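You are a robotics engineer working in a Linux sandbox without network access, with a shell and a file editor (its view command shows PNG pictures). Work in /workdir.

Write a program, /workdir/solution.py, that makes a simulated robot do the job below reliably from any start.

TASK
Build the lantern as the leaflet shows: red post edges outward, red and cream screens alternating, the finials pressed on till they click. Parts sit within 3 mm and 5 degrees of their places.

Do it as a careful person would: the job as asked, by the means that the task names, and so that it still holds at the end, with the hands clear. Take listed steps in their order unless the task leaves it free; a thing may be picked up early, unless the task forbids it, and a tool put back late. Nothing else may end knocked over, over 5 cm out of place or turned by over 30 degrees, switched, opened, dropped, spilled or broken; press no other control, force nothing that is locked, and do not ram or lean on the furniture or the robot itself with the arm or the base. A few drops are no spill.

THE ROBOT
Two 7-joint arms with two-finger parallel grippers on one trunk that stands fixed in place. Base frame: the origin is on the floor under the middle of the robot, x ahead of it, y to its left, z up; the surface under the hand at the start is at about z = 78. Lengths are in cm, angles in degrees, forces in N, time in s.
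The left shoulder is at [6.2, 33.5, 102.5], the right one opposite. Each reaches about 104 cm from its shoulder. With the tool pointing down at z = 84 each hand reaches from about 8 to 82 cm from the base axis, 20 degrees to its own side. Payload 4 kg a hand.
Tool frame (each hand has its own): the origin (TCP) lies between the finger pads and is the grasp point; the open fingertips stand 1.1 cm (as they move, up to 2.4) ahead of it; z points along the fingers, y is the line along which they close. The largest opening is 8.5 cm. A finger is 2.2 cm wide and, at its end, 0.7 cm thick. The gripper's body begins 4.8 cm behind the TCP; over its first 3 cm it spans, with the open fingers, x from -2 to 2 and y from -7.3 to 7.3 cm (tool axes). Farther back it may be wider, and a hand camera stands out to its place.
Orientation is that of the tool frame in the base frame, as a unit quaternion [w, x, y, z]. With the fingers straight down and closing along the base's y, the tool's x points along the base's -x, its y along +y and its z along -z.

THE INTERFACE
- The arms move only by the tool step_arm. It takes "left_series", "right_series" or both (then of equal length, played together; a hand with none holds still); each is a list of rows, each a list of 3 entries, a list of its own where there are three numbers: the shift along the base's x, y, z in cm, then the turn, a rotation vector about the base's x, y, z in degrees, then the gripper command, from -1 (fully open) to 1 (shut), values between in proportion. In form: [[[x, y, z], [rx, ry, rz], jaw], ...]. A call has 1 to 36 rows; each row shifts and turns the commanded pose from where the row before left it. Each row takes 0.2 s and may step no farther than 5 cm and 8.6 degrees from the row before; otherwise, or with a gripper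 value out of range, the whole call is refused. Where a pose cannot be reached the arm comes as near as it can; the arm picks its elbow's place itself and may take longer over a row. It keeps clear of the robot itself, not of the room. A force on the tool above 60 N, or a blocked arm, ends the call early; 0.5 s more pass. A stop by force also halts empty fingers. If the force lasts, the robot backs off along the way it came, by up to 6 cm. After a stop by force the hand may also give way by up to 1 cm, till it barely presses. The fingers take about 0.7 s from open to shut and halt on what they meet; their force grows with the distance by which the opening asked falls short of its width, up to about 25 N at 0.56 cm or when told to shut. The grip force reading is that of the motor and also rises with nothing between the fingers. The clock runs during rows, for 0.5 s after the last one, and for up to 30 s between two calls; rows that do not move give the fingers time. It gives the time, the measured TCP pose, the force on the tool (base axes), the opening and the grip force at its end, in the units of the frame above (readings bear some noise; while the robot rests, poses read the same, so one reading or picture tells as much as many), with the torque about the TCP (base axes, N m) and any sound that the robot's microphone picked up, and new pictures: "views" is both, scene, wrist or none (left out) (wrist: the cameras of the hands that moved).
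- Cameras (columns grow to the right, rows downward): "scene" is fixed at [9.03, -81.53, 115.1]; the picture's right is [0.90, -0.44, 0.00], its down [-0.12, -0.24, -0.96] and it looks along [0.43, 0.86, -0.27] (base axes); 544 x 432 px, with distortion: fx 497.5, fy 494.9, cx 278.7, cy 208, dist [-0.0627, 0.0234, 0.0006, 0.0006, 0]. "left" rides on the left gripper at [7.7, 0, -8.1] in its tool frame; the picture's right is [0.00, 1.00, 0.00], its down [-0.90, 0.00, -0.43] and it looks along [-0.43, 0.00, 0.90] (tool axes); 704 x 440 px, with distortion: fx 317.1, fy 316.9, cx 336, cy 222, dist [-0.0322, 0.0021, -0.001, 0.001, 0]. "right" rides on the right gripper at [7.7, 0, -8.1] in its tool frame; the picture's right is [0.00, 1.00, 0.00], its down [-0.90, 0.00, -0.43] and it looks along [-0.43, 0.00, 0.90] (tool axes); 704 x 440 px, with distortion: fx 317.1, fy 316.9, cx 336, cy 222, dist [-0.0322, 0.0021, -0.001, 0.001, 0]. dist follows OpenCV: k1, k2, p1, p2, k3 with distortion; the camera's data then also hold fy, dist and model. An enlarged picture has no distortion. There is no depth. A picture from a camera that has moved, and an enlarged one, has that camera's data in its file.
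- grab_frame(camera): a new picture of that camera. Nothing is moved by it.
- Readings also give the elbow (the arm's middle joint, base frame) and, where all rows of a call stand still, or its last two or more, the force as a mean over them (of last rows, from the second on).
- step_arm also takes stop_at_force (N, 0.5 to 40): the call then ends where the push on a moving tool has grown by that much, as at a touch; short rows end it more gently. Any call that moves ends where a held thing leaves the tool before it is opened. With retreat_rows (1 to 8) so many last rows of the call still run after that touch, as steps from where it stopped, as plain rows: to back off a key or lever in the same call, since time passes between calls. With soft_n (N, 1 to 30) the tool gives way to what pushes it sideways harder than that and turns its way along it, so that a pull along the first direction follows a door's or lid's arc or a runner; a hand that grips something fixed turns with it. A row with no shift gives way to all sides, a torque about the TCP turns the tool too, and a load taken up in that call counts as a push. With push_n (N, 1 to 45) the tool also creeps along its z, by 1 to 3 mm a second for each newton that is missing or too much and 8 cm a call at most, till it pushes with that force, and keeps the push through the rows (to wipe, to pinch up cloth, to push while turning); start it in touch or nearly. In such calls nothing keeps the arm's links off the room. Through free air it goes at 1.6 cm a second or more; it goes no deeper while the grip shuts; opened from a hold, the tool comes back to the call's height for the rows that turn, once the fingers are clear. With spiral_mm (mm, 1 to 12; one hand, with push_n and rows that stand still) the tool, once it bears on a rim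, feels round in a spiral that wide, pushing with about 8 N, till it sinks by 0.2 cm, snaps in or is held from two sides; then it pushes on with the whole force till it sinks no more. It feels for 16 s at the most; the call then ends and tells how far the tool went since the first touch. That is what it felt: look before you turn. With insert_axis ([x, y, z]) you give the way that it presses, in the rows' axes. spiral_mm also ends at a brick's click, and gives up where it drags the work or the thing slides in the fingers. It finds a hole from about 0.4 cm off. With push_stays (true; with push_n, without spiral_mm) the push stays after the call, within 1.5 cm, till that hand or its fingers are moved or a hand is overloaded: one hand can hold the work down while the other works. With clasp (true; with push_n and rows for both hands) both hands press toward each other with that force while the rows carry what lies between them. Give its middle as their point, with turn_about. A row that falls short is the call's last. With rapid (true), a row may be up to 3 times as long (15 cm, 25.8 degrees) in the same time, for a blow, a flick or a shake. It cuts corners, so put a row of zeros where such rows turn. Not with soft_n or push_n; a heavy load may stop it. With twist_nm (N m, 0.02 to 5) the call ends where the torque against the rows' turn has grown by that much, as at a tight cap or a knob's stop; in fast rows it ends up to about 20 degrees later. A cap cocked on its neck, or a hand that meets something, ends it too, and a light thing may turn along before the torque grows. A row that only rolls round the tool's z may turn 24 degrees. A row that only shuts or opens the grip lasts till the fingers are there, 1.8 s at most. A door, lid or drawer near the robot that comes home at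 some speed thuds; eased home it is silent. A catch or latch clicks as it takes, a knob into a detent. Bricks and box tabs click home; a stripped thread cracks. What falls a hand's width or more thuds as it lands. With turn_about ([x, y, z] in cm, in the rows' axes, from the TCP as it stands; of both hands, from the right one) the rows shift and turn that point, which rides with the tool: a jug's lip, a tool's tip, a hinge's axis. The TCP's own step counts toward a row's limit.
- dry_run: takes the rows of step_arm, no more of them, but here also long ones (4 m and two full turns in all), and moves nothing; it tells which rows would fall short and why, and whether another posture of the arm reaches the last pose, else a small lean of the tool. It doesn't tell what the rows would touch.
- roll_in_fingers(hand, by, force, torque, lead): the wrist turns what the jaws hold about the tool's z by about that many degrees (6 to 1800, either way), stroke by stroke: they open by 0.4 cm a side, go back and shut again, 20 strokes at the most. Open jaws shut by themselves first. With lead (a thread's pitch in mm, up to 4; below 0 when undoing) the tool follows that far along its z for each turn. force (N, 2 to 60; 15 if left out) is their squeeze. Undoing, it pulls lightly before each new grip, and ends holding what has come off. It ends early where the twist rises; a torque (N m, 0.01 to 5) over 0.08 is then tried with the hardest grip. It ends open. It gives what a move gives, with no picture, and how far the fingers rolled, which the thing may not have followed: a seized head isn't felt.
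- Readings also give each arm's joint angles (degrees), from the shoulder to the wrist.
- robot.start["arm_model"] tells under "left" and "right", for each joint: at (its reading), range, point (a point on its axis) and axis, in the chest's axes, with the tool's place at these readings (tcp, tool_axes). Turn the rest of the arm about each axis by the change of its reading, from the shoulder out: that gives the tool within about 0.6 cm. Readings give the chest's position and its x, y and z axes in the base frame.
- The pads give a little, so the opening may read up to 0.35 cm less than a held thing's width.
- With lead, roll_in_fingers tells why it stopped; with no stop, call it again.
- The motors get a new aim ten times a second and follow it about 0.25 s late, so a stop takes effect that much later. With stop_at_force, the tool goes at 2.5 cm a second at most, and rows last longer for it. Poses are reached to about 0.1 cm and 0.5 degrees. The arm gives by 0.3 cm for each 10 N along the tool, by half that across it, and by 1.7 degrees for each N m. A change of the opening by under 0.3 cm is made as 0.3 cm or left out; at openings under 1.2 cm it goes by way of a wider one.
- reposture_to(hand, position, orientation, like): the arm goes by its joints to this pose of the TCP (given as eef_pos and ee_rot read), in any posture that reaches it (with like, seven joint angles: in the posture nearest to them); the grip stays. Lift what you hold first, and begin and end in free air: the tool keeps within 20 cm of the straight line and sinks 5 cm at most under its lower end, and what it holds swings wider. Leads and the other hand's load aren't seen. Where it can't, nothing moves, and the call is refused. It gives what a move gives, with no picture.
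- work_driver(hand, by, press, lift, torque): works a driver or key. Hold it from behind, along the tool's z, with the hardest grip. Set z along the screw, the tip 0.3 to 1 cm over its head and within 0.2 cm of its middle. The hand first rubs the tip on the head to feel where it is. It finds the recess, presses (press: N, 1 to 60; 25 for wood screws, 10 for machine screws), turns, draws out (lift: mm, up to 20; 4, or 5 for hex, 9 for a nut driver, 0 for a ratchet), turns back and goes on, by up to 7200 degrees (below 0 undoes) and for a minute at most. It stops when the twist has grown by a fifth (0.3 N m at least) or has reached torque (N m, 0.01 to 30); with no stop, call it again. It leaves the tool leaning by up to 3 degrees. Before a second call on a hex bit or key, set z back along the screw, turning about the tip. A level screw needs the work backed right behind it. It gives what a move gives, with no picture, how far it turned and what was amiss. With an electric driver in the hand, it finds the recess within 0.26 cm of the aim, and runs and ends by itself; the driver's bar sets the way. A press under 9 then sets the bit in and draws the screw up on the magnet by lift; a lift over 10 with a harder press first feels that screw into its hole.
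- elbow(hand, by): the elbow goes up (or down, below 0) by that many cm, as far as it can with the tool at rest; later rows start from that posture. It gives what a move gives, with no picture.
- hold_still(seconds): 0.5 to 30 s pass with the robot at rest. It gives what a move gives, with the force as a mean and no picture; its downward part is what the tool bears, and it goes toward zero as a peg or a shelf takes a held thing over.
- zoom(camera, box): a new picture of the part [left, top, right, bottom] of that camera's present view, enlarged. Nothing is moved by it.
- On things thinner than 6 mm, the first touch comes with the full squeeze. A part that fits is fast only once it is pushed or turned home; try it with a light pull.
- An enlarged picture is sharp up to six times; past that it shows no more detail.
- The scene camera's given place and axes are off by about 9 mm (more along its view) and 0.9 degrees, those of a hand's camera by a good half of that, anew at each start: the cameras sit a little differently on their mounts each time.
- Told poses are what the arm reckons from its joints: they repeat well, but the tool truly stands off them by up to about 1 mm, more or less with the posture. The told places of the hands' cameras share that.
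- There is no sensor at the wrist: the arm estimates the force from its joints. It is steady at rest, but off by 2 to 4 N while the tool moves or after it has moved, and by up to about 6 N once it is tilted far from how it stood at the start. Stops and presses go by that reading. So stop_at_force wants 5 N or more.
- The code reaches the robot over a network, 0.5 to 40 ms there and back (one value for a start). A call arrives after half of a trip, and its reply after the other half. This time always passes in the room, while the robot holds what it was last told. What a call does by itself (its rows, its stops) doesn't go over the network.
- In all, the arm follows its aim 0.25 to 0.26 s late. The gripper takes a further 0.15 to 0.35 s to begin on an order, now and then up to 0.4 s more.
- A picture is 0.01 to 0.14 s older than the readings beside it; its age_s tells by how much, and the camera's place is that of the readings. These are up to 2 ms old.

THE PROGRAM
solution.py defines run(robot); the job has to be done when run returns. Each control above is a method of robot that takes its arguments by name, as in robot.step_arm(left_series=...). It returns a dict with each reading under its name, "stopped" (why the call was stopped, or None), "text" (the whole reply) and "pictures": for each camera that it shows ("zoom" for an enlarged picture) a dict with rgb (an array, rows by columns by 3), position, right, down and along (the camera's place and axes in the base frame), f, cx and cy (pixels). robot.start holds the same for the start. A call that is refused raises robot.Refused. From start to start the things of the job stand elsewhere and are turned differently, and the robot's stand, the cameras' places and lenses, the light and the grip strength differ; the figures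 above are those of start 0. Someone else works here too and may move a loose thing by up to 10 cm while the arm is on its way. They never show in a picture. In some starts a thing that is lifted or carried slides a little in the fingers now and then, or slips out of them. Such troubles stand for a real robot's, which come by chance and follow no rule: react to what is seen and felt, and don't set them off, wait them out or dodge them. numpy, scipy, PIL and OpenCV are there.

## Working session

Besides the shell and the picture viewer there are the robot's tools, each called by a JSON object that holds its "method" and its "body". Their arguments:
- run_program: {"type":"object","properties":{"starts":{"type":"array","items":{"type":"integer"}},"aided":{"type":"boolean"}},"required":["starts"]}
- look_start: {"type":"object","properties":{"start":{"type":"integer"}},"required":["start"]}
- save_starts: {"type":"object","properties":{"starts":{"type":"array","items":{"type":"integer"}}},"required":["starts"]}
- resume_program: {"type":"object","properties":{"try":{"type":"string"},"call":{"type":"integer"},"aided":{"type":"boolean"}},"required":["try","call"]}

Start 0 reads:
clock: 0.0
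left_eef_pos: [45.05, 9.24, 110.89]
left_ee_rot: [0.0, 0.0, 1.0, 0.0]
left_wrist_force: [0.0, 0.0, 0.0]
left_wrist_torque: [0.0, 0.0, 0.0]
left_opening: 8.51
left_gripper_force: 0.0
left_joint angles: [17.2, 21.4, -22.0, 70.0, 7.9, 90.0, 142.2]
left_elbow: [20.59, 29.12, 141.71]
right_eef_pos: [39.69, -23.27, 112.41]
right_ee_rot: [0.001, 0.0, 1.0, 0.0]
right_wrist_force: [0.0, 0.0, 0.0]
right_wrist_torque: [0.0, 0.0, 0.0]
right_opening: 8.51
right_gripper_force: 0.0
right_joint angles: [-42.4, 18.1, -79.1, 85.5, 17.8, 90.8, 144.2]
right_elbow: [14.51, -42.19, 142.69]
chest position: [-0.01, 0.01, 102.5]
chest axes: [[1.0, -0.0002, 0.0], [0.0002, 1.0, 0.0], [0.0, 0.0, 1.0]]
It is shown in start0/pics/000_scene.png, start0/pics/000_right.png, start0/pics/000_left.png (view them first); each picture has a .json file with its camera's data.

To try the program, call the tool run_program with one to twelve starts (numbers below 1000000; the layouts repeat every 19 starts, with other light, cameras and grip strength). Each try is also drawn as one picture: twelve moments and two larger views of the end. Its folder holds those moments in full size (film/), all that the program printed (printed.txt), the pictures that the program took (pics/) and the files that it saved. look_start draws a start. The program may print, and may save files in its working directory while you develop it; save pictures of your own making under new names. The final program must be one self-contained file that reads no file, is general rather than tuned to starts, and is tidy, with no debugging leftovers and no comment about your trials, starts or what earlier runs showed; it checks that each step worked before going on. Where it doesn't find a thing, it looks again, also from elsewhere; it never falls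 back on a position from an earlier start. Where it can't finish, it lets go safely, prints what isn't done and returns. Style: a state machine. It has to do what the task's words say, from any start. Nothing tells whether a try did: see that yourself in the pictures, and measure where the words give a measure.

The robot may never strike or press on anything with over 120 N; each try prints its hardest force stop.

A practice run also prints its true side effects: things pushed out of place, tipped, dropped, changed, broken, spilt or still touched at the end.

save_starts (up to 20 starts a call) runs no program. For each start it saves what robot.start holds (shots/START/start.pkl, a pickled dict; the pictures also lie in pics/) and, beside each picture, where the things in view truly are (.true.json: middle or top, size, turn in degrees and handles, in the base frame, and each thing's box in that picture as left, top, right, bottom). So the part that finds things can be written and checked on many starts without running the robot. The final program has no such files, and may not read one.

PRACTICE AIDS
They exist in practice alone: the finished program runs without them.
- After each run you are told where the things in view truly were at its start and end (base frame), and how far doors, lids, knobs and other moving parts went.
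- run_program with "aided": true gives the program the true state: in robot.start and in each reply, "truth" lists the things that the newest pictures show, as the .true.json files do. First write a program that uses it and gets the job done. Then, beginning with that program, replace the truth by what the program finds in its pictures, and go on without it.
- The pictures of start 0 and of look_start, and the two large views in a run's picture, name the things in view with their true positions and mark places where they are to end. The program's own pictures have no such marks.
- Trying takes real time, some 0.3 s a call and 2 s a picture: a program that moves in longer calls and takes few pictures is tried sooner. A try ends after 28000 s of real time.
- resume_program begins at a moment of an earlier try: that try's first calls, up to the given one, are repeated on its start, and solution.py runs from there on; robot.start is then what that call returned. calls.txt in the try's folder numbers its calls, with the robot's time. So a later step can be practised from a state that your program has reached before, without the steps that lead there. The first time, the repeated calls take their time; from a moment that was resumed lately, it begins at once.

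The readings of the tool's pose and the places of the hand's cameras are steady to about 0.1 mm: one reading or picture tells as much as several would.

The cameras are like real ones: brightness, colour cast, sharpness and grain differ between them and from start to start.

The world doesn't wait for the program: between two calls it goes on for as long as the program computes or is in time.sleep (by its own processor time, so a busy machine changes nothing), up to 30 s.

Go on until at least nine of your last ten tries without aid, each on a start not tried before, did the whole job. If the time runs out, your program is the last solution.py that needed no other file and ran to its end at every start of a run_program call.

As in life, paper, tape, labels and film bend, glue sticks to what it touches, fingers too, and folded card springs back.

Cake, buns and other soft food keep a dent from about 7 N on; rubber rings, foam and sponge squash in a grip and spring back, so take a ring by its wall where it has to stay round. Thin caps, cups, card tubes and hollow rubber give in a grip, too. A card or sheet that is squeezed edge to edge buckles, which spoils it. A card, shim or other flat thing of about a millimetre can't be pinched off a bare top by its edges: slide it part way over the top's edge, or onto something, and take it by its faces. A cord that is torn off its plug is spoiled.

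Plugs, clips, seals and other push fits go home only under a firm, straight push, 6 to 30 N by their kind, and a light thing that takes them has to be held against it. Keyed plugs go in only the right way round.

```bash
cd /workdir; ls -laR . | head -50; cat start0/pics/*.json; nproc; free -g; python3 -c "import cv2, scipy, numpy; print(cv2.__version__, scipy.__version__, numpy.__version__)"
```

```text
.:
total 16
drwxr-xr-x  4 agent agent 4096 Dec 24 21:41 .
drwxr-xr-x 22 root  root  4096 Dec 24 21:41 ..
drwxr-xr-x  2 agent agent 4096 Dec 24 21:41 pics
drwxr-xr-x  3 agent agent 4096 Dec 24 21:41 start0

./pics:
total 8
drwxr-xr-x 2 agent agent 4096 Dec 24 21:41 .
drwxr-xr-x 4 agent agent 4096 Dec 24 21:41 ..

./start0:
total 12
drwxr-xr-x 3 agent agent 4096 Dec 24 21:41 .
drwxr-xr-x 4 agent agent 4096 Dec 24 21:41 ..
drwxr-xr-x 2 agent agent 4096 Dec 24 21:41 pics

./start0/pics:
total 1220
drwxr-xr-x 2 agent agent   4096 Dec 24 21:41 .
drwxr-xr-x 3 agent agent   4096 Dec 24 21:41 ..
-rw-r--r-- 1 agent agent    268 Jan  1  1970 000_left.json
-rw-r--r-- 1 agent agent 449734 Jan  1  1970 000_left.png
-rw-r--r-- 1 agent agent    271 Jan  1  1970 000_right.json
-rw-r--r-- 1 agent agent 446974 Jan  1  1970 000_right.png
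-rw-r--r-- 1 agent agent    270 Jan  1  1970 000_scene.json
-rw-r--r-- 1 agent agent 325362 Jan  1  1970 000_scene.png
{"position": [37.48, 9.27, 119.13], "right": [0.0011, 1.0, 0.0002], "down": [0.903, -0.0011, 0.4296], "along": [0.4296, -0.0002, -0.903], "f": 317.1, "cx": 336.0, "cy": 222.0, "fy": 316.9, "dist": [-0.0322, 0.0021, -0.001, 0.001, 0], "model": "radial", "age_s": 0.041}{"position": [32.03, -23.36, 120.47], "right": [0.0017, 1.0, 0.0011], "down": [0.9022, -0.0019, 0.4315], "along": [0.4315, 0.0003, -0.9022], "f": 317.1, "cx": 336.0, "cy": 222.0, "fy": 316.9, "dist": [-0.0322, 0.0021, -0.001, 0.001, 0], "model": "radial", "age_s": 0.045}{"position": [9.03, -81.53, 115.1], "right": [0.8959, -0.4442, 0.0], "down": [-0.12, -0.242, -0.9628], "along": [0.4277, 0.8626, -0.2702], "f": 497.5, "cx": 278.7, "cy": 208.0, "fy": 494.9, "dist": [-0.0627, 0.0234, 0.0006, 0.0006, 0], "model": "radial", "age_s": 0.077}2
               total        used        free      shared  buff/cache   available
Mem:               3           0           3           0           0           3
Swap:              0           0           0
4.12.0 1.16.1 2.3.5
```

View /workdir/start0/pics/000_scene.png

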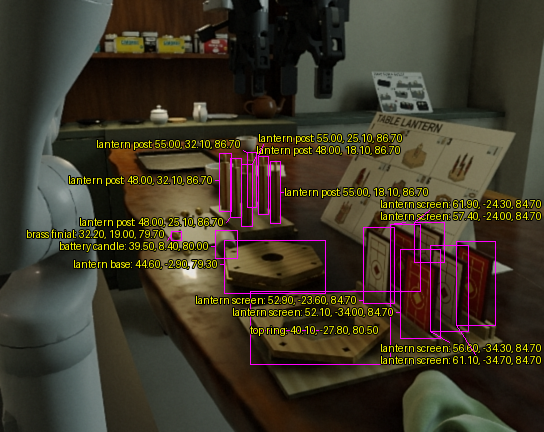

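View /workdir/start0/pics/000_right.png

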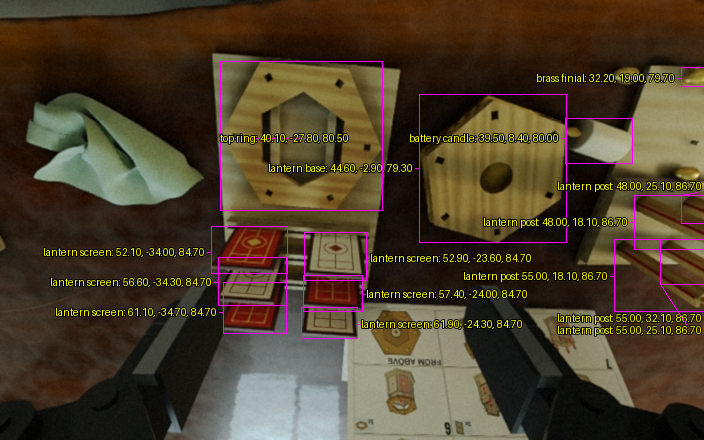

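View /workdir/start0/pics/000_left.png

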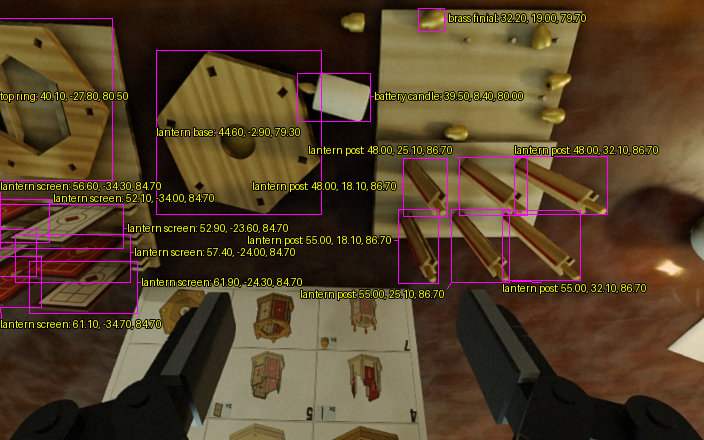

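{"method": "save_starts", "body": {"starts": [0,1,2,3,4,5,6,7,8,9,10,11,12,13,14,15,16,17,18]}}

```text
shots/0: start.pkl, pics/000_scene.true.json, pics/000_right.true.json, pics/000_left.true.json
shots/1: start.pkl, pics/000_scene.true.json, pics/000_right.true.json, pics/000_left.true.json
shots/2: start.pkl, pics/000_scene.true.json, pics/000_right.true.json, pics/000_left.true.json
shots/3: start.pkl, pics/000_scene.true.json, pics/000_right.true.json, pics/000_left.true.json
shots/4: start.pkl, pics/000_scene.true.json, pics/000_right.true.json, pics/000_left.true.json
shots/5: start.pkl, pics/000_scene.true.json, pics/000_right.true.json, pics/000_left.true.json
shots/6: start.pkl, pics/000_scene.true.json, pics/000_right.true.json, pics/000_left.true.json
shots/7: start.pkl, pics/000_scene.true.json, pics/000_right.true.json, pics/000_left.true.json
shots/8: start.pkl, pics/000_scene.true.json, pics/000_right.true.json, pics/000_left.true.json
shots/9: start.pkl, pics/000_scene.true.json, pics/000_right.true.json, pics/000_left.true.json
shots/10: start.pkl, pics/000_scene.true.json, pics/000_right.true.json, pics/000_left.true.json
shots/11: start.pkl, pics/000_scene.true.json, pics/000_right.true.json, pics/000_left.true.json
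shots/12: start.pkl, pics/000_scene.true.json, pics/000_right.true.json, pics/000_left.true.json
shots/13: start.pkl, pics/000_scene.true.json, pics/000_right.true.json, pics/000_left.true.json
shots/14: start.pkl, pics/000_scene.true.json, pics/000_right.true.json, pics/000_left.true.json
shots/15: start.pkl, pics/000_scene.true.json, pics/000_right.true.json, pics/000_left.true.json
shots/16: start.pkl, pics/000_scene.true.json, pics/000_right.true.json, pics/000_left.true.json
shots/17: start.pkl, pics/000_scene.true.json, pics/000_right.true.json, pics/000_left.true.json
shots/18: start.pkl, pics/000_scene.true.json, pics/000_right.true.json, pics/000_left.true.json
```

```bash
cd /workdir; ls -la shots/0 shots/0/pics; cat shots/0/pics/000_scene.true.json; echo; cat shots/0/pics/000_left.true.json; echo; python3 -c "
import pickle
d=pickle.load(open('shots/0/start.pkl','rb'))
for k,v in d.items():
    if k=='pictures':
        for c,p in v.items(): print(c,{a:(b if a!='rgb' else b.shape) for a,b in p.items()})
    else: print(k,':',v)
"
```

```text
shots/0:
total 2524
drwxr-xr-x  3 agent agent    4096 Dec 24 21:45 .
drwxr-xr-x 21 agent agent    4096 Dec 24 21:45 ..
drwxr-xr-x  2 agent agent    4096 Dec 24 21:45 pics
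-rw-r--r--  1 agent agent 2568571 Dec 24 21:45 start.pkl

shots/0/pics:
total 1232
drwxr-xr-x 2 agent agent   4096 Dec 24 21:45 .
drwxr-xr-x 3 agent agent   4096 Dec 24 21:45 ..
-rw-r--r-- 1 agent agent    268 Jan  1  1970 000_left.json
-rw-r--r-- 1 agent agent 452345 Jan  1  1970 000_left.png
-rw-r--r-- 1 agent agent   2655 Jan  1  1970 000_left.true.json
-rw-r--r-- 1 agent agent    271 Jan  1  1970 000_right.json
-rw-r--r-- 1 agent agent 453405 Jan  1  1970 000_right.png
-rw-r--r-- 1 agent agent   2635 Jan  1  1970 000_right.true.json
-rw-r--r-- 1 agent agent    270 Jan  1  1970 000_scene.json
-rw-r--r-- 1 agent agent 315837 Jan  1  1970 000_scene.png
-rw-r--r-- 1 agent agent   2668 Jan  1  1970 000_scene.true.json
{"time_s": 0.0, "things": [{"name": "lantern base", "centre": [44.6, -2.9, 79.3], "size": [20.4, 17.7, 2.7], "yaw": 13.0, "tilt": 0, "foot_top_z": [78.0, 80.7], "box": [224, 240, 325, 293]}, {"name": "battery candle", "centre": [39.5, 8.4, 80.0], "size": [4.0, 4.0, 8.1], "yaw": -16.0, "tilt": 90, "foot_top_z": [77.3, 82.7], "box": [215, 230, 237, 258]}, {"name": "top ring", "centre": [40.1, -27.8, 80.5], "size": [19.6, 17.0, 1.0], "yaw": -95.0, "tilt": 0, "foot_top_z": [80.0, 81.0], "box": [250, 291, 390, 364]}, {"name": "lantern post", "centre": [48.0, 32.1, 86.7], "size": [1.7, 2.4, 15.5], "yaw": -90.0, "tilt": 0, "foot_top_z": [79.0, 94.5], "box": [219, 153, 231, 211]}, {"name": "lantern screen", "centre": [52.1, -34.0, 84.7], "size": [7.0, 0.4, 11.8], "yaw": -95.0, "tilt": 0, "foot_top_z": [78.8, 90.6], "box": [400, 249, 440, 338]}, {"name": "lantern post", "centre": [48.0, 25.1, 86.7], "size": [1.7, 2.4, 15.5], "yaw": -90.0, "tilt": 0, "foot_top_z": [79.0, 94.5], "box": [230, 158, 241, 217]}, {"name": "lantern screen", "centre": [52.9, -23.6, 84.7], "size":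 [7.0, 0.4, 11.8], "yaw": -95.0, "tilt": 0, "foot_top_z": [78.8, 90.6], "box": [363, 227, 394, 303]}, {"name": "lantern post", "centre": [48.0, 18.1, 86.7], "size": [1.7, 2.4, 15.5], "yaw": -90.0, "tilt": 0, "foot_top_z": [79.0, 94.5], "box": [241, 164, 252, 226]}, {"name": "lantern screen", "centre": [57.4, -24.0, 84.7], "size": [7.0, 0.4, 11.8], "yaw": -95.0, "tilt": 0, "foot_top_z": [78.8, 90.6], "box": [390, 224, 420, 291]}, {"name": "lantern post", "centre": [55.0, 32.1, 86.7], "size": [1.7, 2.4, 15.5], "yaw": -90.0, "tilt": 0, "foot_top_z": [79.0, 94.5], "box": [247, 152, 256, 207]}, {"name": "lantern screen", "centre": [56.6, -34.3, 84.7], "size": [7.0, 0.4, 11.8], "yaw": -95.0, "tilt": 0, "foot_top_z": [78.8, 90.6], "box": [430, 245, 468, 331]}, {"name": "lantern post", "centre": [55.0, 25.1, 86.7], "size": [1.7, 2.4, 15.5], "yaw": -90.0, "tilt": 0, "foot_top_z": [79.0, 94.5], "box": [258, 156, 268, 214]}, {"name": "lantern screen", "centre": [61.1, -34.7, 84.7], "size": [7.0, 0.4, 11.8], "yaw": -95.0, "tilt": 0, "foot_top_z": [78.8, 90.6], "box": [456, 241, 495, 325]}, {"name": "lantern post", "centre": [55.0, 18.1, 86.7], "size": [1.7, 2.4, 15.5], "yaw": -90.0, "tilt": 0, "foot_top_z": [79.0, 94.5], "box": [270, 161, 280, 223]}, {"name": "lantern screen", "centre": [61.9, -24.3, 84.7], "size": [7.0, 0.4, 11.8], "yaw": -95.0, "tilt": 0, "foot_top_z": [78.8, 90.6], "box": [414, 222, 444, 262]}, {"name": "brass finial", "centre": [32.2, 19.0, 79.7], "size": [1.8, 1.8, 2.5], "yaw": -72.0, "tilt": 90, "foot_top_z": [78.8, 80.6], "box": [171, 231, 181, 240]}]}
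{"time_s": 0.0, "things": [{"name": "lantern base", "centre": [44.6, -2.9, 79.3], "size": [20.4, 17.7, 2.7], "yaw": 13.0, "tilt": 0, "foot_top_z": [78.0, 80.7], "box": [156, 50, 321, 214]}, {"name": "battery candle", "centre": [39.5, 8.4, 80.0], "size": [4.0, 4.0, 8.1], "yaw": -16.0, "tilt": 90, "foot_top_z": [77.3, 82.7], "box": [297, 73, 370, 121]}, {"name": "top ring", "centre": [40.1, -27.8, 80.5], "size": [19.6, 17.0, 1.0], "yaw": -95.0, "tilt": 0, "foot_top_z": [80.0, 81.0], "box": [-38, 18, 112, 180]}, {"name": "lantern post", "centre": [48.0, 32.1, 86.7], "size": [1.7, 2.4, 15.5], "yaw": -90.0, "tilt": 0, "foot_top_z": [79.0, 94.5], "box": [514, 156, 607, 214]}, {"name": "lantern screen", "centre": [52.1, -34.0, 84.7], "size": [7.0, 0.4, 11.8], "yaw": -95.0, "tilt": 0, "foot_top_z": [78.8, 90.6], "box": [-38, 199, 49, 242]}, {"name": "lantern post", "centre": [48.0, 25.1, 86.7], "size": [1.7, 2.4, 15.5], "yaw": -90.0, "tilt": 0, "foot_top_z": [79.0, 94.5], "box": [459, 157, 527, 215]}, {"name": "lantern screen", "centre": [52.9, -23.6, 84.7], "size": [7.0, 0.4, 11.8], "yaw": -95.0, "tilt": 0, "foot_top_z": [78.8, 90.6], "box": [0, 204, 123, 248]}, {"name": "lantern post", "centre": [48.0, 18.1, 86.7], "size": [1.7, 2.4, 15.5], "yaw": -90.0, "tilt": 0, "foot_top_z": [79.0, 94.5], "box": [403, 158, 447, 216]}, {"name": "lantern screen", "centre": [57.4, -24.0, 84.7], "size": [7.0, 0.4, 11.8], "yaw": -95.0, "tilt": 0, "foot_top_z": [78.8, 90.6], "box": [15, 234, 130, 282]}, {"name": "lantern post", "centre": [55.0, 32.1, 86.7], "size": [1.7, 2.4, 15.5], "yaw": -90.0, "tilt": 0, "foot_top_z": [79.0, 94.5], "box": [502, 210, 580, 280]}, {"name": "lantern screen", "centre": [56.6, -34.3, 84.7], "size": [7.0, 0.4, 11.8], "yaw": -95.0, "tilt": 0, "foot_top_z": [78.8, 90.6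], "box": [-38, 229, 36, 276]}, {"name": "lantern post", "centre": [55.0, 25.1, 86.7], "size": [1.7, 2.4, 15.5], "yaw": -90.0, "tilt": 0, "foot_top_z": [79.0, 94.5], "box": [451, 209, 509, 282]}, {"name": "lantern screen", "centre": [61.1, -34.7, 84.7], "size": [7.0, 0.4, 11.8], "yaw": -95.0, "tilt": 0, "foot_top_z": [78.8, 90.6], "box": [-38, 256, 41, 307]}, {"name": "lantern post", "centre": [55.0, 18.1, 86.7], "size": [1.7, 2.4, 15.5], "yaw": -90.0, "tilt": 0, "foot_top_z": [79.0, 94.5], "box": [398, 209, 438, 283]}, {"name": "lantern screen", "centre": [61.9, -24.3, 84.7], "size": [7.0, 0.4, 11.8], "yaw": -95.0, "tilt": 0, "foot_top_z": [78.8, 90.6], "box": [29, 261, 137, 313]}, {"name": "brass finial", "centre": [32.2, 19.0, 79.7], "size": [1.8, 1.8, 2.5], "yaw": -72.0, "tilt": 90, "foot_top_z": [78.8, 80.6], "box": [418, 8, 444, 31]}]}
stopped : None
text : clock: 0.0
left_eef_pos: [45.05, 9.24, 110.89]
left_ee_rot: [0.0, 0.0, 1.0, 0.0]
left_wrist_force: [0.0, 0.0, 0.0]
left_wrist_torque: [0.0, 0.0, 0.0]
left_opening: 8.51
left_gripper_force: 0.0
left_joint angles: [17.2, 21.4, -22.0, 70.0, 7.9, 90.0, 142.2]
left_elbow: [20.59, 29.12, 141.71]
right_eef_pos: [39.69, -23.27, 112.41]
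right_ee_rot: [0.001, 0.0, 1.0, 0.0]
right_wrist_force: [0.0, 0.0, 0.0]
right_wrist_torque: [0.0, 0.0, 0.0]
right_opening: 8.51
right_gripper_force: 0.0
right_joint angles: [-42.4, 18.1, -79.1, 85.5, 17.8, 90.8, 144.2]
right_elbow: [14.51, -42.19, 142.69]
chest position: [-0.01, 0.01, 102.5]
chest axes: [[1.0, -0.0002, 0.0], [0.0002, 1.0, 0.0], [0.0, 0.0, 1.0]]
clock : 0.0
left_eef_pos : [45.05, 9.24, 110.89]
left_ee_rot : [0.0, 0.0, 1.0, 0.0]
left_wrist_force : [0.0, 0.0, 0.0]
left_wrist_torque : [0.0, 0.0, 0.0]
left_opening : 8.51
left_gripper_force : 0.0
left_joint angles : [17.2, 21.4, -22.0, 70.0, 7.9, 90.0, 142.2]
left_elbow : [20.59, 29.12, 141.71]
right_eef_pos : [39.69, -23.27, 112.41]
right_ee_rot : [0.001, 0.0, 1.0, 0.0]
right_wrist_force : [0.0, 0.0, 0.0]
right_wrist_torque : [0.0, 0.0, 0.0]
right_opening : 8.51
right_gripper_force : 0.0
right_joint angles : [-42.4, 18.1, -79.1, 85.5, 17.8, 90.8, 144.2]
right_elbow : [14.51, -42.19, 142.69]
chest position : [-0.01, 0.01, 102.5]
chest axes : [[1.0, -0.0002, 0.0], [0.0002, 1.0, 0.0], [0.0, 0.0, 1.0]]
scene {'position': array([  9.03, -81.53, 115.1 ]), 'right': array([ 0.8959, -0.4442,  0.    ]), 'down': array([-0.12  , -0.242 , -0.9628]), 'along': array([ 0.4277,  0.8626, -0.2702]), 'f': 497.5, 'cx': 278.7, 'cy': 208.0, 'fy': 494.9, 'dist': array([-0.0627,  0.0234,  0.0006,  0.0006,  0.    ]), 'model': 'radial', 'age_s': 0.077, 'rgb': (432, 544, 3)}
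right {'position': array([ 32.03, -23.36, 120.47]), 'right': array([0.0017, 1.    , 0.0011]), 'down': array([ 0.9022, -0.0019,  0.4315]), 'along': array([ 4.315e-01,  3.000e-04, -9.022e-01]), 'f': 317.1, 'cx': 336.0, 'cy': 222.0, 'fy': 316.9, 'dist': array([-0.0322,  0.0021, -0.001 ,  0.001 ,  0.    ]), 'model': 'radial', 'age_s': 0.045, 'rgb': (440, 704, 3)}
left {'position': array([ 37.48,   9.27, 119.13]), 'right': array([1.1e-03, 1.0e+00, 2.0e-04]), 'down': array([ 0.903 , -0.0011,  0.4296]), 'along': array([ 4.296e-01, -2.000e-04, -9.030e-01]), 'f': 317.1, 'cx': 336.0, 'cy': 222.0, 'fy': 316.9, 'dist': array([-0.0322,  0.0021, -0.001 ,  0.001 ,  0.    ]), 'model': 'radial', 'age_s': 0.041, 'rgb': (440, 704, 3)}
arm_model : {'left': {'at': [17.25, 21.38, -21.96, 70.02, 7.85, 90.01, 142.17], 'range': [[-175.0, 175.0], [-126.0, 126.0], [-175.0, 175.0], [2.0, 145.0], [-175.0, 175.0], [-117.0, 117.0], [-175.0, 175.0]], 'point': [[6.0, 33.0, -12.84], [6.16, 33.51, 0.0], [13.67, 31.85, 19.59], [20.61, 29.08, 39.27], [36.69, 15.8, 39.36], [45.04, 9.29, 39.37], [45.04, 9.27, 22.62]], 'axis': [[0.0, 0.0, -1.0], [0.2965, 0.955, 0.0], [0.3482, -0.1081, 0.9312], [0.6076, 0.7825, -0.1364], [0.7899, -0.6132, 0.0005], [0.6132, 0.7899, 0.0003], [0.0005, 0.0, -1.0]], 'slides': [False, False, False, False, False, False, False], 'tcp': [45.05, 9.27, 8.42], 'tool_axes': [[-1.0, -0.0001, -0.0005], [-0.0001, 1.0, 0.0], [0.0005, 0.0, -1.0]]}, 'right': {'at': [-42.43, 18.13, -79.09, 85.5, 17.83, 90.79, 144.17], 'range': [[-175.0, 175.0], [-126.0, 126.0], [-175.0, 175.0], [2.0, 145.0], [-175.0, 175.0], [-117.0, 117.0], [-175.0, 175.0]], 'point': [[6.0, -33.0, -12.84], [5.64, -33.4, 0.0], [10.04, -38.28, 19.99], [14.51, -42.21, 40.18], [31.05, -29.52, 40.71], [39.63, -23.31, 40.88], [39.66, -23.28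, 24.13]], 'axis': [[0.0, 0.0, 1.0], [0.6747, 0.7381, 0.0], [-0.2296, 0.2099, -0.9504], [-0.5612, 0.7693, 0.3055], [-0.8108, -0.5851, -0.0159], [-0.5852, 0.8109, -0.0007], [-0.0022, -0.0007, 1.0]], 'slides': [False, False, False, False, False, False, False], 'tcp': [39.69, -23.27, 9.93], 'tool_axes': [[-1.0, 0.0002, -0.0022], [0.0002, 1.0, 0.0007], [0.0022, 0.0007, -1.0]]}}
```

```bash
cd /workdir; python3 -c "
import json,glob
for s in range(19):
    th={}
    for c in ['scene','left','right']:
        for t in json.load(open(f'shots/{s}/pics/000_{c}.true.json'))['things']:
            th[(t['name'],tuple(t['centre']))]=t
    print('START',s)
    for k in sorted(th):
        t=th[k]
        print('   ',t['name'],t['centre'],t['size'],t['yaw'],t['tilt'],t['foot_top_z'], {a:b for a,b in t.items() if a not in ('name','centre','size','yaw','tilt','foot_top_z','box')} or '')
" > truth_all.txt; grep -v -e screen -e post truth_all.txt; 
python3 -c "
from PIL import Image
for cam in ['left','right','scene']:
  for part in range(2):
    ss=list(range(19))[part*10:part*10+10]
    ims=[Image.open(f'shots/{s}/pics/000_{cam}.png') for s in ss]
    w,h=ims[0].size
    M=Image.new('RGB',(w*3,h*4))
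    for i,im in enumerate(ims): M.paste(im,((i%3)*w,(i//3)*h))
    M.save(f'/tmp/m_{cam}_{part}.png')
"
```

```text
START 0
    battery candle [39.5, 8.4, 80.0] [4.0, 4.0, 8.1] -16.0 90 [77.3, 82.7] 
    brass finial [32.2, 19.0, 79.7] [1.8, 1.8, 2.5] -72.0 90 [78.8, 80.6] 
    lantern base [44.6, -2.9, 79.3] [20.4, 17.7, 2.7] 13.0 0 [78.0, 80.7] 
    top ring [40.1, -27.8, 80.5] [19.6, 17.0, 1.0] -95.0 0 [80.0, 81.0] 
START 1
    battery candle [37.8, 14.6, 82.8] [4.0, 4.0, 8.1] -31.0 0 [78.8, 86.9] 
    brass finial [51.3, 26.9, 79.7] [1.8, 1.8, 2.5] -92.0 90 [78.6, 80.8] 
    lantern base [52.5, -8.2, 79.3] [20.4, 17.7, 2.7] 178.0 0 [78.0, 80.7] 
    top ring [45.1, -33.3, 80.5] [19.6, 17.0, 1.0] -93.0 0 [80.0, 81.0] 
START 2
    battery candle [42.4, 17.0, 82.8] [4.0, 4.0, 8.1] -156.0 0 [78.8, 86.9] 
    brass finial [34.0, 33.5, 80.0] [1.8, 1.8, 2.5] -90.0 0 [78.8, 81.3] 
    lantern base [41.6, -2.2, 79.3] [20.4, 17.7, 2.7] 87.0 0 [78.0, 80.7] 
    top ring [39.3, -26.0, 80.5] [19.6, 17.0, 1.0] -91.0 0 [80.0, 81.0] 
START 3
    battery candle [41.9, 21.9, 82.8] [4.0, 4.0, 8.1] 146.0 0 [78.8, 86.9] 
    brass finial [33.8, 31.6, 79.7] [1.8, 1.8, 2.5] -128.0 90 [78.6, 80.8] 
    lantern base [51.7, -0.9, 79.3] [20.4, 17.7, 2.7] -95.0 0 [78.0, 80.7] 
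    top ring [40.1, -29.2, 80.5] [19.6, 17.0, 1.0] -88.0 0 [80.0, 81.0] 
START 4
    battery candle [41.2, 8.5, 80.6] [4.0, 4.0, 8.1] 175.0 79 [77.1, 84.2] 
    brass finial [34.4, 35.7, 79.7] [1.8, 1.8, 2.5] 109.0 90 [78.8, 80.6] 
    lantern base [47.3, -2.3, 79.3] [20.4, 17.7, 2.7] 7.0 0 [78.0, 80.7] 
    top ring [40.2, -25.5, 80.5] [19.6, 17.0, 1.0] -94.0 0 [80.0, 81.0] 
START 5
    battery candle [35.7, 17.4, 82.8] [4.0, 4.0, 8.1] 38.0 0 [78.8, 86.9] 
    brass finial [43.3, 35.4, 79.7] [1.8, 1.8, 2.5] -49.0 90 [78.6, 80.8] 
    lantern base [44.8, -2.2, 79.3] [20.4, 17.7, 2.7] -83.0 0 [78.0, 80.7] 
    top ring [39.7, -28.1, 80.5] [19.6, 17.0, 1.0] -85.0 0 [80.0, 81.0] 
START 6
    battery candle [28.9, 5.6, 82.0] [4.0, 4.0, 8.1] -28.0 0 [78.0, 86.1] 
    brass finial [38.7, 27.1, 79.7] [1.8, 1.8, 2.5] 40.0 90 [78.6, 80.8] 
    lantern base [50.1, -6.9, 79.3] [20.4, 17.7, 2.7] -89.0 0 [78.0, 80.7] 
    top ring [34.4, -34.2, 80.5] [19.6, 17.0, 1.0] -92.0 0 [80.0, 81.0] 
START 7
    battery candle [34.6, 10.4, 82.0] [4.0, 4.0, 8.1] 37.0 0 [78.0, 86.1] 
    brass finial [46.1, 31.9, 79.7] [1.8, 1.8, 2.5] 11.0 90 [78.6, 80.8] 
    lantern base [50.8, -0.3, 79.3] [20.4, 17.7, 2.7] 13.0 0 [78.0, 80.7] 
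    top ring [39.6, -28.1, 80.5] [19.6, 17.0, 1.0] -95.0 0 [80.0, 81.0] 
START 8
    battery candle [44.7, 20.0, 82.8] [4.0, 4.0, 8.1] -166.0 0 [78.8, 86.9] 
    brass finial [39.0, 33.5, 80.0] [1.8, 1.8, 2.5] -90.0 0 [78.8, 81.3] 
    lantern base [55.0, -1.8, 79.3] [20.4, 17.7, 2.7] 16.0 0 [78.0, 80.7] 
    top ring [44.4, -28.1, 80.5] [19.6, 17.0, 1.0] -87.0 0 [80.0, 81.0] 
START 9
    battery candle [41.5, 15.2, 82.8] [4.0, 4.0, 8.1] -173.0 0 [78.8, 86.9] 
    brass finial [31.7, 18.1, 79.7] [1.8, 1.8, 2.5] -179.0 90 [78.8, 80.6] 
    lantern base [51.1, -2.1, 79.3] [20.4, 17.7, 2.7] 14.0 0 [78.0, 80.7] 
    top ring [39.3, -26.4, 80.5] [19.6, 17.0, 1.0] -92.0 0 [80.0, 81.0] 
START 10
    battery candle [52.8, 3.0, 80.0] [4.0, 4.0, 8.1] 1.0 90 [77.3, 82.7] 
    brass finial [58.4, 27.9, 79.7] [1.8, 1.8, 2.5] 1.0 90 [78.6, 80.8] 
    lantern base [68.2, -6.7, 79.3] [20.4, 17.7, 2.7] 108.0 0 [78.0, 80.7] 
    top ring [54.0, -32.1, 80.5] [19.6, 17.0, 1.0] -93.0 0 [80.0, 81.0] 
START 11
    battery candle [35.9, 5.4, 82.0] [4.0, 4.0, 8.1] 93.0 0 [78.0, 86.1] 
    brass finial [31.4, 27.9, 79.7] [1.8, 1.8, 2.5] -39.0 90 [78.8, 80.6] 
    lantern base [39.2, -9.1, 79.3] [20.4, 17.7, 2.7] -171.0 0 [78.0, 80.7] 
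    top ring [40.1, -33.8, 80.5] [19.6, 17.0, 1.0] -88.0 0 [80.0, 81.0] 
START 12
    battery candle [32.0, 22.4, 82.8] [4.0, 4.0, 8.1] -45.0 0 [78.8, 86.9] 
    brass finial [34.5, 32.3, 79.7] [1.8, 1.8, 2.5] 169.0 90 [78.6, 80.8] 
    lantern base [43.0, -1.4, 79.3] [20.4, 17.7, 2.7] -91.0 0 [78.0, 80.7] 
    top ring [39.4, -25.2, 80.5] [19.6, 17.0, 1.0] -90.0 0 [80.0, 81.0] 
START 13
    battery candle [43.7, 15.9, 82.8] [4.0, 4.0, 8.1] 137.0 0 [78.8, 86.9] 
    brass finial [41.6, 29.2, 79.7] [1.8, 1.8, 2.5] 55.0 90 [78.8, 80.6] 
    lantern base [55.6, -6.6, 79.3] [20.4, 17.7, 2.7] -89.0 0 [78.0, 80.7] 
    top ring [49.3, -34.4, 80.5] [19.6, 17.0, 1.0] -87.0 0 [80.0, 81.0] 
START 14
    battery candle [34.1, 14.8, 82.8] [4.0, 4.0, 8.1] -128.0 0 [78.8, 86.9] 
    brass finial [34.0, 33.5, 80.0] [1.8, 1.8, 2.5] -90.0 0 [78.8, 81.3] 
    lantern base [48.5, -2.0, 79.3] [20.4, 17.7, 2.7] -82.0 0 [78.0, 80.7] 
    top ring [39.4, -27.0, 80.5] [19.6, 17.0, 1.0] -91.0 0 [80.0, 81.0] 
START 15
    battery candle [36.4, 15.3, 82.8] [4.0, 4.0, 8.1] 11.0 0 [78.8, 86.9] 
    brass finial [34.0, 33.5, 80.0] [1.8, 1.8, 2.5] -90.0 0 [78.8, 81.3] 
    lantern base [53.2, -1.9, 79.3] [20.4, 17.7, 2.7] 168.0 0 [78.0, 80.7] 
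    top ring [39.9, -27.2, 80.5] [19.6, 17.0, 1.0] -95.0 0 [80.0, 81.0] 
START 16
    battery candle [32.1, 18.7, 82.8] [4.0, 4.0, 8.1] 37.0 0 [78.8, 86.9] 
    brass finial [32.2, 28.5, 79.7] [1.8, 1.8, 2.5] 87.0 90 [78.8, 80.6] 
    lantern base [48.1, -2.1, 79.3] [20.4, 17.7, 2.7] -179.0 0 [78.0, 80.7] 
    top ring [38.8, -30.0, 80.5] [19.6, 17.0, 1.0] -89.0 0 [80.0, 81.0] 
START 17
    battery candle [37.7, 3.0, 80.0] [4.0, 4.0, 8.1] -178.0 90 [77.7, 82.3] 
    brass finial [36.0, 30.0, 79.7] [1.8, 1.8, 2.5] -69.0 90 [78.6, 80.8] 
    lantern base [46.8, -6.9, 79.3] [20.4, 17.7, 2.7] 93.0 0 [78.0, 80.7] 
    top ring [38.9, -32.8, 80.5] [19.6, 17.0, 1.0] -89.0 0 [80.0, 81.0] 
START 18
    battery candle [38.0, 18.1, 82.8] [4.0, 4.0, 8.1] -79.0 0 [78.8, 86.9] 
    brass finial [32.5, 27.4, 79.7] [1.8, 1.8, 2.5] -44.0 90 [78.8, 80.6] 
    lantern base [39.5, -1.2, 79.3] [20.4, 17.7, 2.7] 108.0 0 [78.0, 80.7] 
    top ring [38.9, -28.1, 80.5] [19.6, 17.0, 1.0] -87.0 0 [80.0, 81.0] 
```

View /tmp/m_left_0.png

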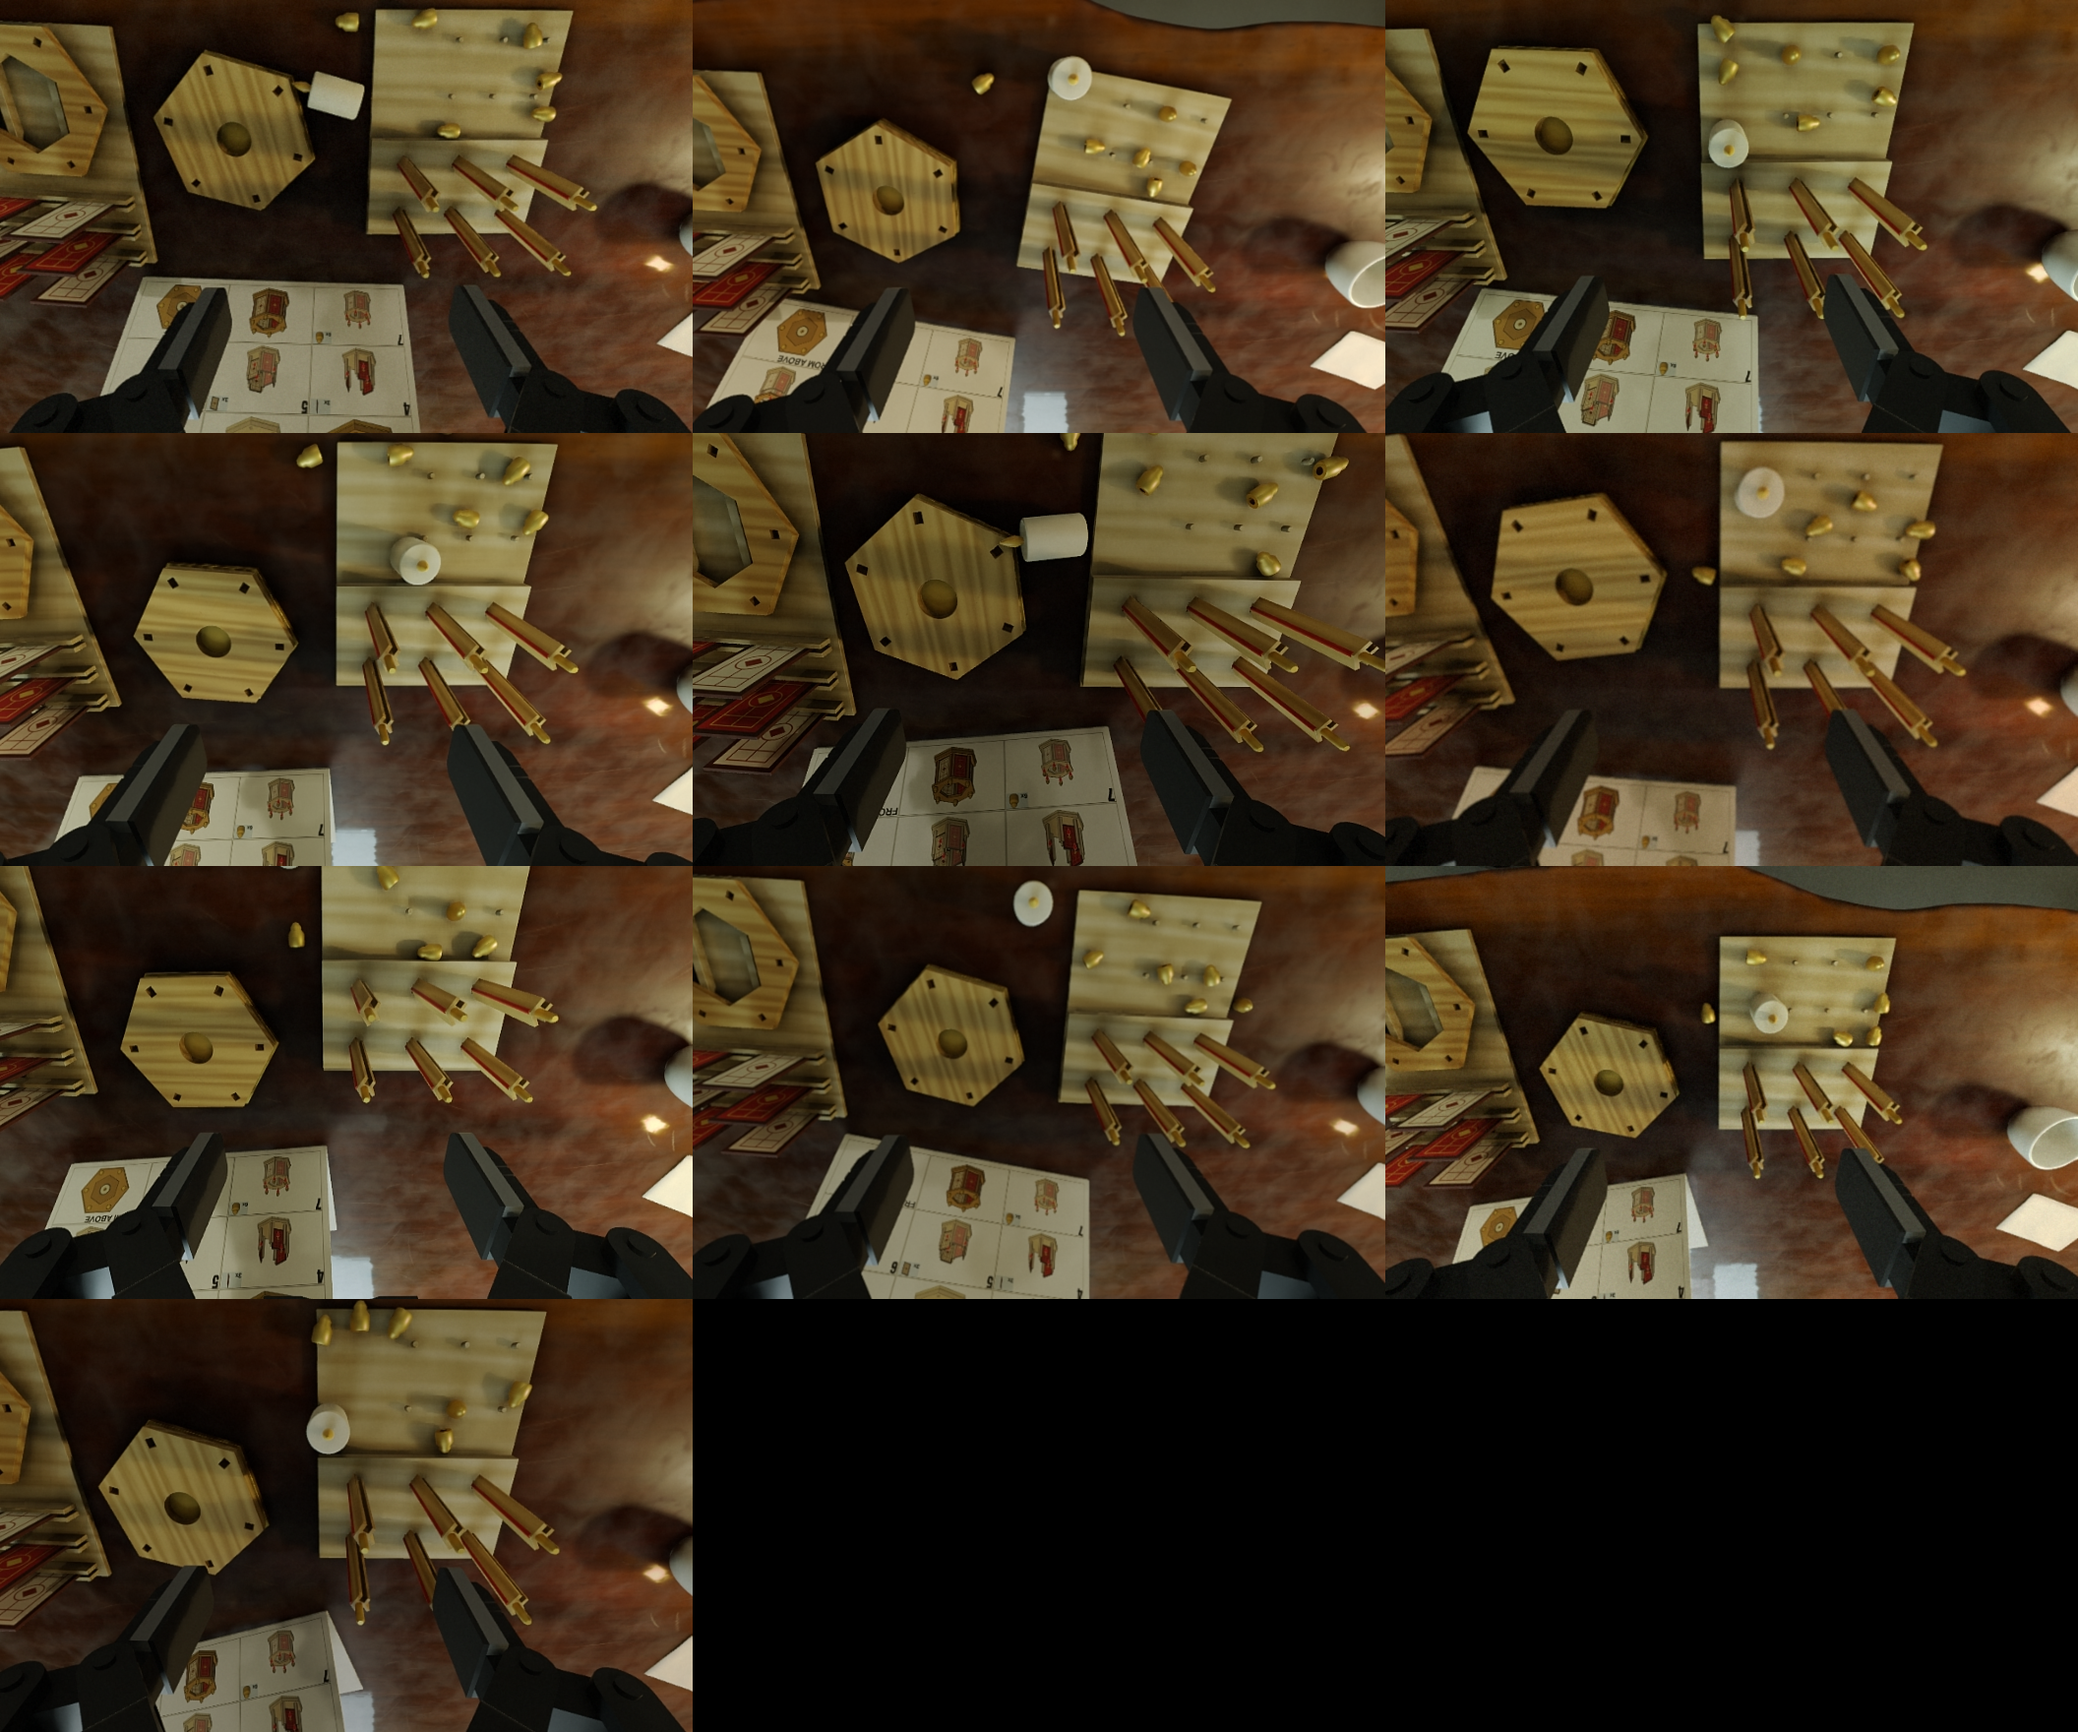

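```bash
cd /workdir; cat > solution.py <<'EOF'
import numpy as np, pickle
from PIL import Image
from scipy.spatial.transform import Rotation as Rot
def run(robot):
    st={'r':robot.start}
    def pose(h):
        r=st['r']; q=r[h+'_ee_rot']
        return np.array(r[h+'_eef_pos']), Rot.from_quat([q[1],q[2],q[3],q[0]])
    def go(h,p,R,views='wrist'):
        p0,R0=pose(h)
        d=np.array(p)-p0; rv=np.degrees((R*R0.inv()).as_rotvec())
        n=int(max(1,np.ceil(np.linalg.norm(d)/4),np.ceil(np.linalg.norm(rv)/8)))
        rows=[[list(d/n),list(rv/n),-1]]*n
        r=robot.step_arm(**{h+'_series':rows},views=views)
        st['r']=r; print(r['text']); return r
    def save(name,p):
        Image.fromarray(p['rgb']).save(name+'.png')
        pickle.dump(p,open(name+'.pkl','wb'))
    down=Rot.from_quat([0,1,0,0])
    r=robot.zoom(camera='scene',box=[310,100,510,280]); print(r['text']); save('leaf_scene',r['pictures']['zoom'])
    r=robot.zoom(camera='scene',box=[360,60,440,120]); save('card_scene',r['pictures']['zoom'])
    for i,b in enumerate([[400,140,620,290],[380,0,600,150],[150,40,380,220]]):
        r=robot.zoom(camera='left',box=b); save('lz%d'%i,r['pictures']['zoom'])
    for i,b in enumerate([[200,50,400,220],[200,210,400,340]]):
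        r=robot.zoom(camera='right',box=b); save('rz%d'%i,r['pictures']['zoom'])
    r=go('left',[50,0,108],Rot.from_euler('y',-35,degrees=True)*down)
    save('leaf_l',r['pictures']['left'])
    for i,b in enumerate([[200,0,500,190],[200,120,500,310],[200,250,500,440]]):
        r=robot.zoom(camera='left',box=b); save('leafz%d'%i,r['pictures']['zoom'])
EOF
```

```text
(no output)
```

{"method": "run_program", "body": {"starts": [0], "aided": true}}

```text
start 0: the program ran to its end; ended at 3 s after 11 calls; force stops 0; side effects: none; picture: runs/002_start0/film.png
truly, at the start (base frame, cm): lantern base middle [44.6, -2.9, 79.3], turned 13.0 degrees; battery candle middle [39.5, 8.4, 80.0], turned -16.0 degrees; top ring middle [40.1, -27.8, 80.5], turned -95.0 degrees; lantern post middle [48.0, 32.1, 86.7], turned -90.0 degrees; lantern screen middle [52.1, -34.0, 84.7], turned -95.0 degrees; lantern post middle [48.0, 25.1, 86.7], turned -90.0 degrees; lantern screen middle [52.9, -23.6, 84.7], turned -95.0 degrees; lantern post middle [48.0, 18.1, 86.7], turned -90.0 degrees; lantern screen middle [57.4, -24.0, 84.7], turned -95.0 degrees; lantern post middle [55.0, 32.1, 86.7], turned -90.0 degrees; lantern screen middle [56.6, -34.3, 84.7], turned -95.0 degrees; lantern post middle [55.0, 25.1, 86.7], turned -90.0 degrees; lantern screen middle [61.1, -34.7, 84.7], turned -95.0 degrees; lantern post middle [55.0, 18.1, 86.7], turned -90.0 degrees; lantern screen middle [61.9, -24.3, 84.7], turned -95.0 degrees; brass finial middle [32.2, 19.0, 79.7], turned -72.0 degrees
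truly, at the end (base frame, cm): lantern base middle [44.6, -2.9, 79.3], turned 13.0 degrees; battery candle middle [39.5, 8.4, 80.0], turned -16.0 degrees; top ring middle [40.1, -27.8, 80.5], turned -95.0 degrees; lantern post middle [48.0, 32.1, 86.7], turned -90.0 degrees; lantern screen middle [52.1, -34.0, 84.7], turned -95.0 degrees; lantern post middle [48.0, 25.1, 86.7], turned -90.0 degrees; lantern screen middle [52.9, -23.6, 84.7], turned -95.0 degrees; lantern post middle [48.0, 18.1, 86.7], turned -90.0 degrees; lantern screen middle [57.4, -24.0, 84.7], turned -95.0 degrees; lantern post middle [55.0, 32.1, 86.7], turned -90.0 degrees; lantern screen middle [56.6, -34.3, 84.7], turned -95.0 degrees; lantern post middle [55.0, 25.1, 86.7], turned -90.0 degrees; lantern screen middle [61.1, -34.7, 84.7], turned -95.0 degrees; lantern post middle [55.0, 18.1, 86.7], turned -90.0 degrees; lantern screen middle [61.9, -24.3, 84.7], turned -95.0 degrees; brass finial middle [32.2, 19.0, 79.7], turned -72.0 degrees
2.37 times; it has an f, cx and cy of its own
clock: 2.7
left_eef_pos: [50.0, -0.01, 107.99]
left_ee_rot: [0.302, -0.002, 0.953, 0.002]
left_wrist_force: [0.6, -0.5, 0.7]
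left_wrist_torque: [-0.02, 0.38, 0.0]
left_opening: 8.51
left_gripper_force: 0.1
left_joint angles: [38.4, 18.1, -17.8, 90.0, 40.9, 57.5, 107.4]
left_elbow: [16.4, 25.49, 142.49]
right_eef_pos: [39.69, -23.28, 112.41]
right_ee_rot: [0.001, 0.0, 1.0, 0.0]
right_wrist_force: [-0.3, 0.0, 0.3]
right_wrist_torque: [0.03, -0.03, -0.01]
right_opening: 8.51
right_gripper_force: 0.1
right_joint angles: [-42.4, 18.1, -79.1, 85.5, 17.8, 90.8, 144.2]
right_elbow: [14.51, -42.19, 142.69]
left joints allow a turn about the tool's z of: [70.0, -340.0]
chest position: [-0.01, 0.01, 102.5]
chest axes: [[1.0, 0.0, 0.0], [0.0, 1.0, 0.0], [0.0, 0.0, 1.0]]
```

```bash
cd /workdir; ls -R runs/002_start0; cat runs/002_start0/calls.txt; cat runs/002_start0/printed.txt | head -20
```

```text
runs/002_start0:
calls.txt
card_scene.pkl
card_scene.png
film
film.png
leaf_l.pkl
leaf_l.png
leaf_scene.pkl
leaf_scene.png
leafz0.pkl
leafz0.png
leafz1.pkl
leafz1.png
leafz2.pkl
leafz2.png
lz0.pkl
lz0.png
lz1.pkl
lz1.png
lz2.pkl
lz2.png
pics
printed.txt
rz0.pkl
rz0.png
rz1.pkl
rz1.png
solution.py

runs/002_start0/film:
00_0s.png
01_0s.png
02_0s.png
03_0s.png
04_0s.png
05_0s.png
06_3s.png
07_3s.png
08_3s.png
09_3s.png
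10_3s.png
11_3s.png

runs/002_start0/pics:
000_left.json
000_left.png
000_right.json
000_right.png
000_scene.json
000_scene.png
001_zoom.json
001_zoom.png
002_zoom.json
002_zoom.png
003_zoom.json
003_zoom.png
004_zoom.json
004_zoom.png
005_zoom.json
005_zoom.png
006_zoom.json
006_zoom.png
007_zoom.json
007_zoom.png
008_left.json
008_left.png
009_zoom.json
009_zoom.png
010_zoom.json
010_zoom.png
011_zoom.json
011_zoom.png
1 0.0 s zoom
2 0.2 s zoom
3 0.3 s zoom
4 0.5 s zoom
5 0.7 s zoom
6 0.8 s zoom
7 1.0 s zoom
8 2.7 s step_arm
9 2.9 s zoom
10 3.0 s zoom
11 3.2 s zoom
2.37 times; it has an f, cx and cy of its own
clock: 2.7
left_eef_pos: [50.0, -0.01, 107.99]
left_ee_rot: [0.302, -0.002, 0.953, 0.002]
left_wrist_force: [0.6, -0.5, 0.7]
left_wrist_torque: [-0.02, 0.38, 0.0]
left_opening: 8.51
left_gripper_force: 0.1
left_joint angles: [38.4, 18.1, -17.8, 90.0, 40.9, 57.5, 107.4]
left_elbow: [16.4, 25.49, 142.49]
right_eef_pos: [39.69, -23.28, 112.41]
right_ee_rot: [0.001, 0.0, 1.0, 0.0]
right_wrist_force: [-0.3, 0.0, 0.3]
right_wrist_torque: [0.03, -0.03, -0.01]
right_opening: 8.51
right_gripper_force: 0.1
right_joint angles: [-42.4, 18.1, -79.1, 85.5, 17.8, 90.8, 144.2]
right_elbow: [14.51, -42.19, 142.69]
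left joints allow a turn about the tool's z of: [70.0, -340.0]
chest position: [-0.01, 0.01, 102.5]
```

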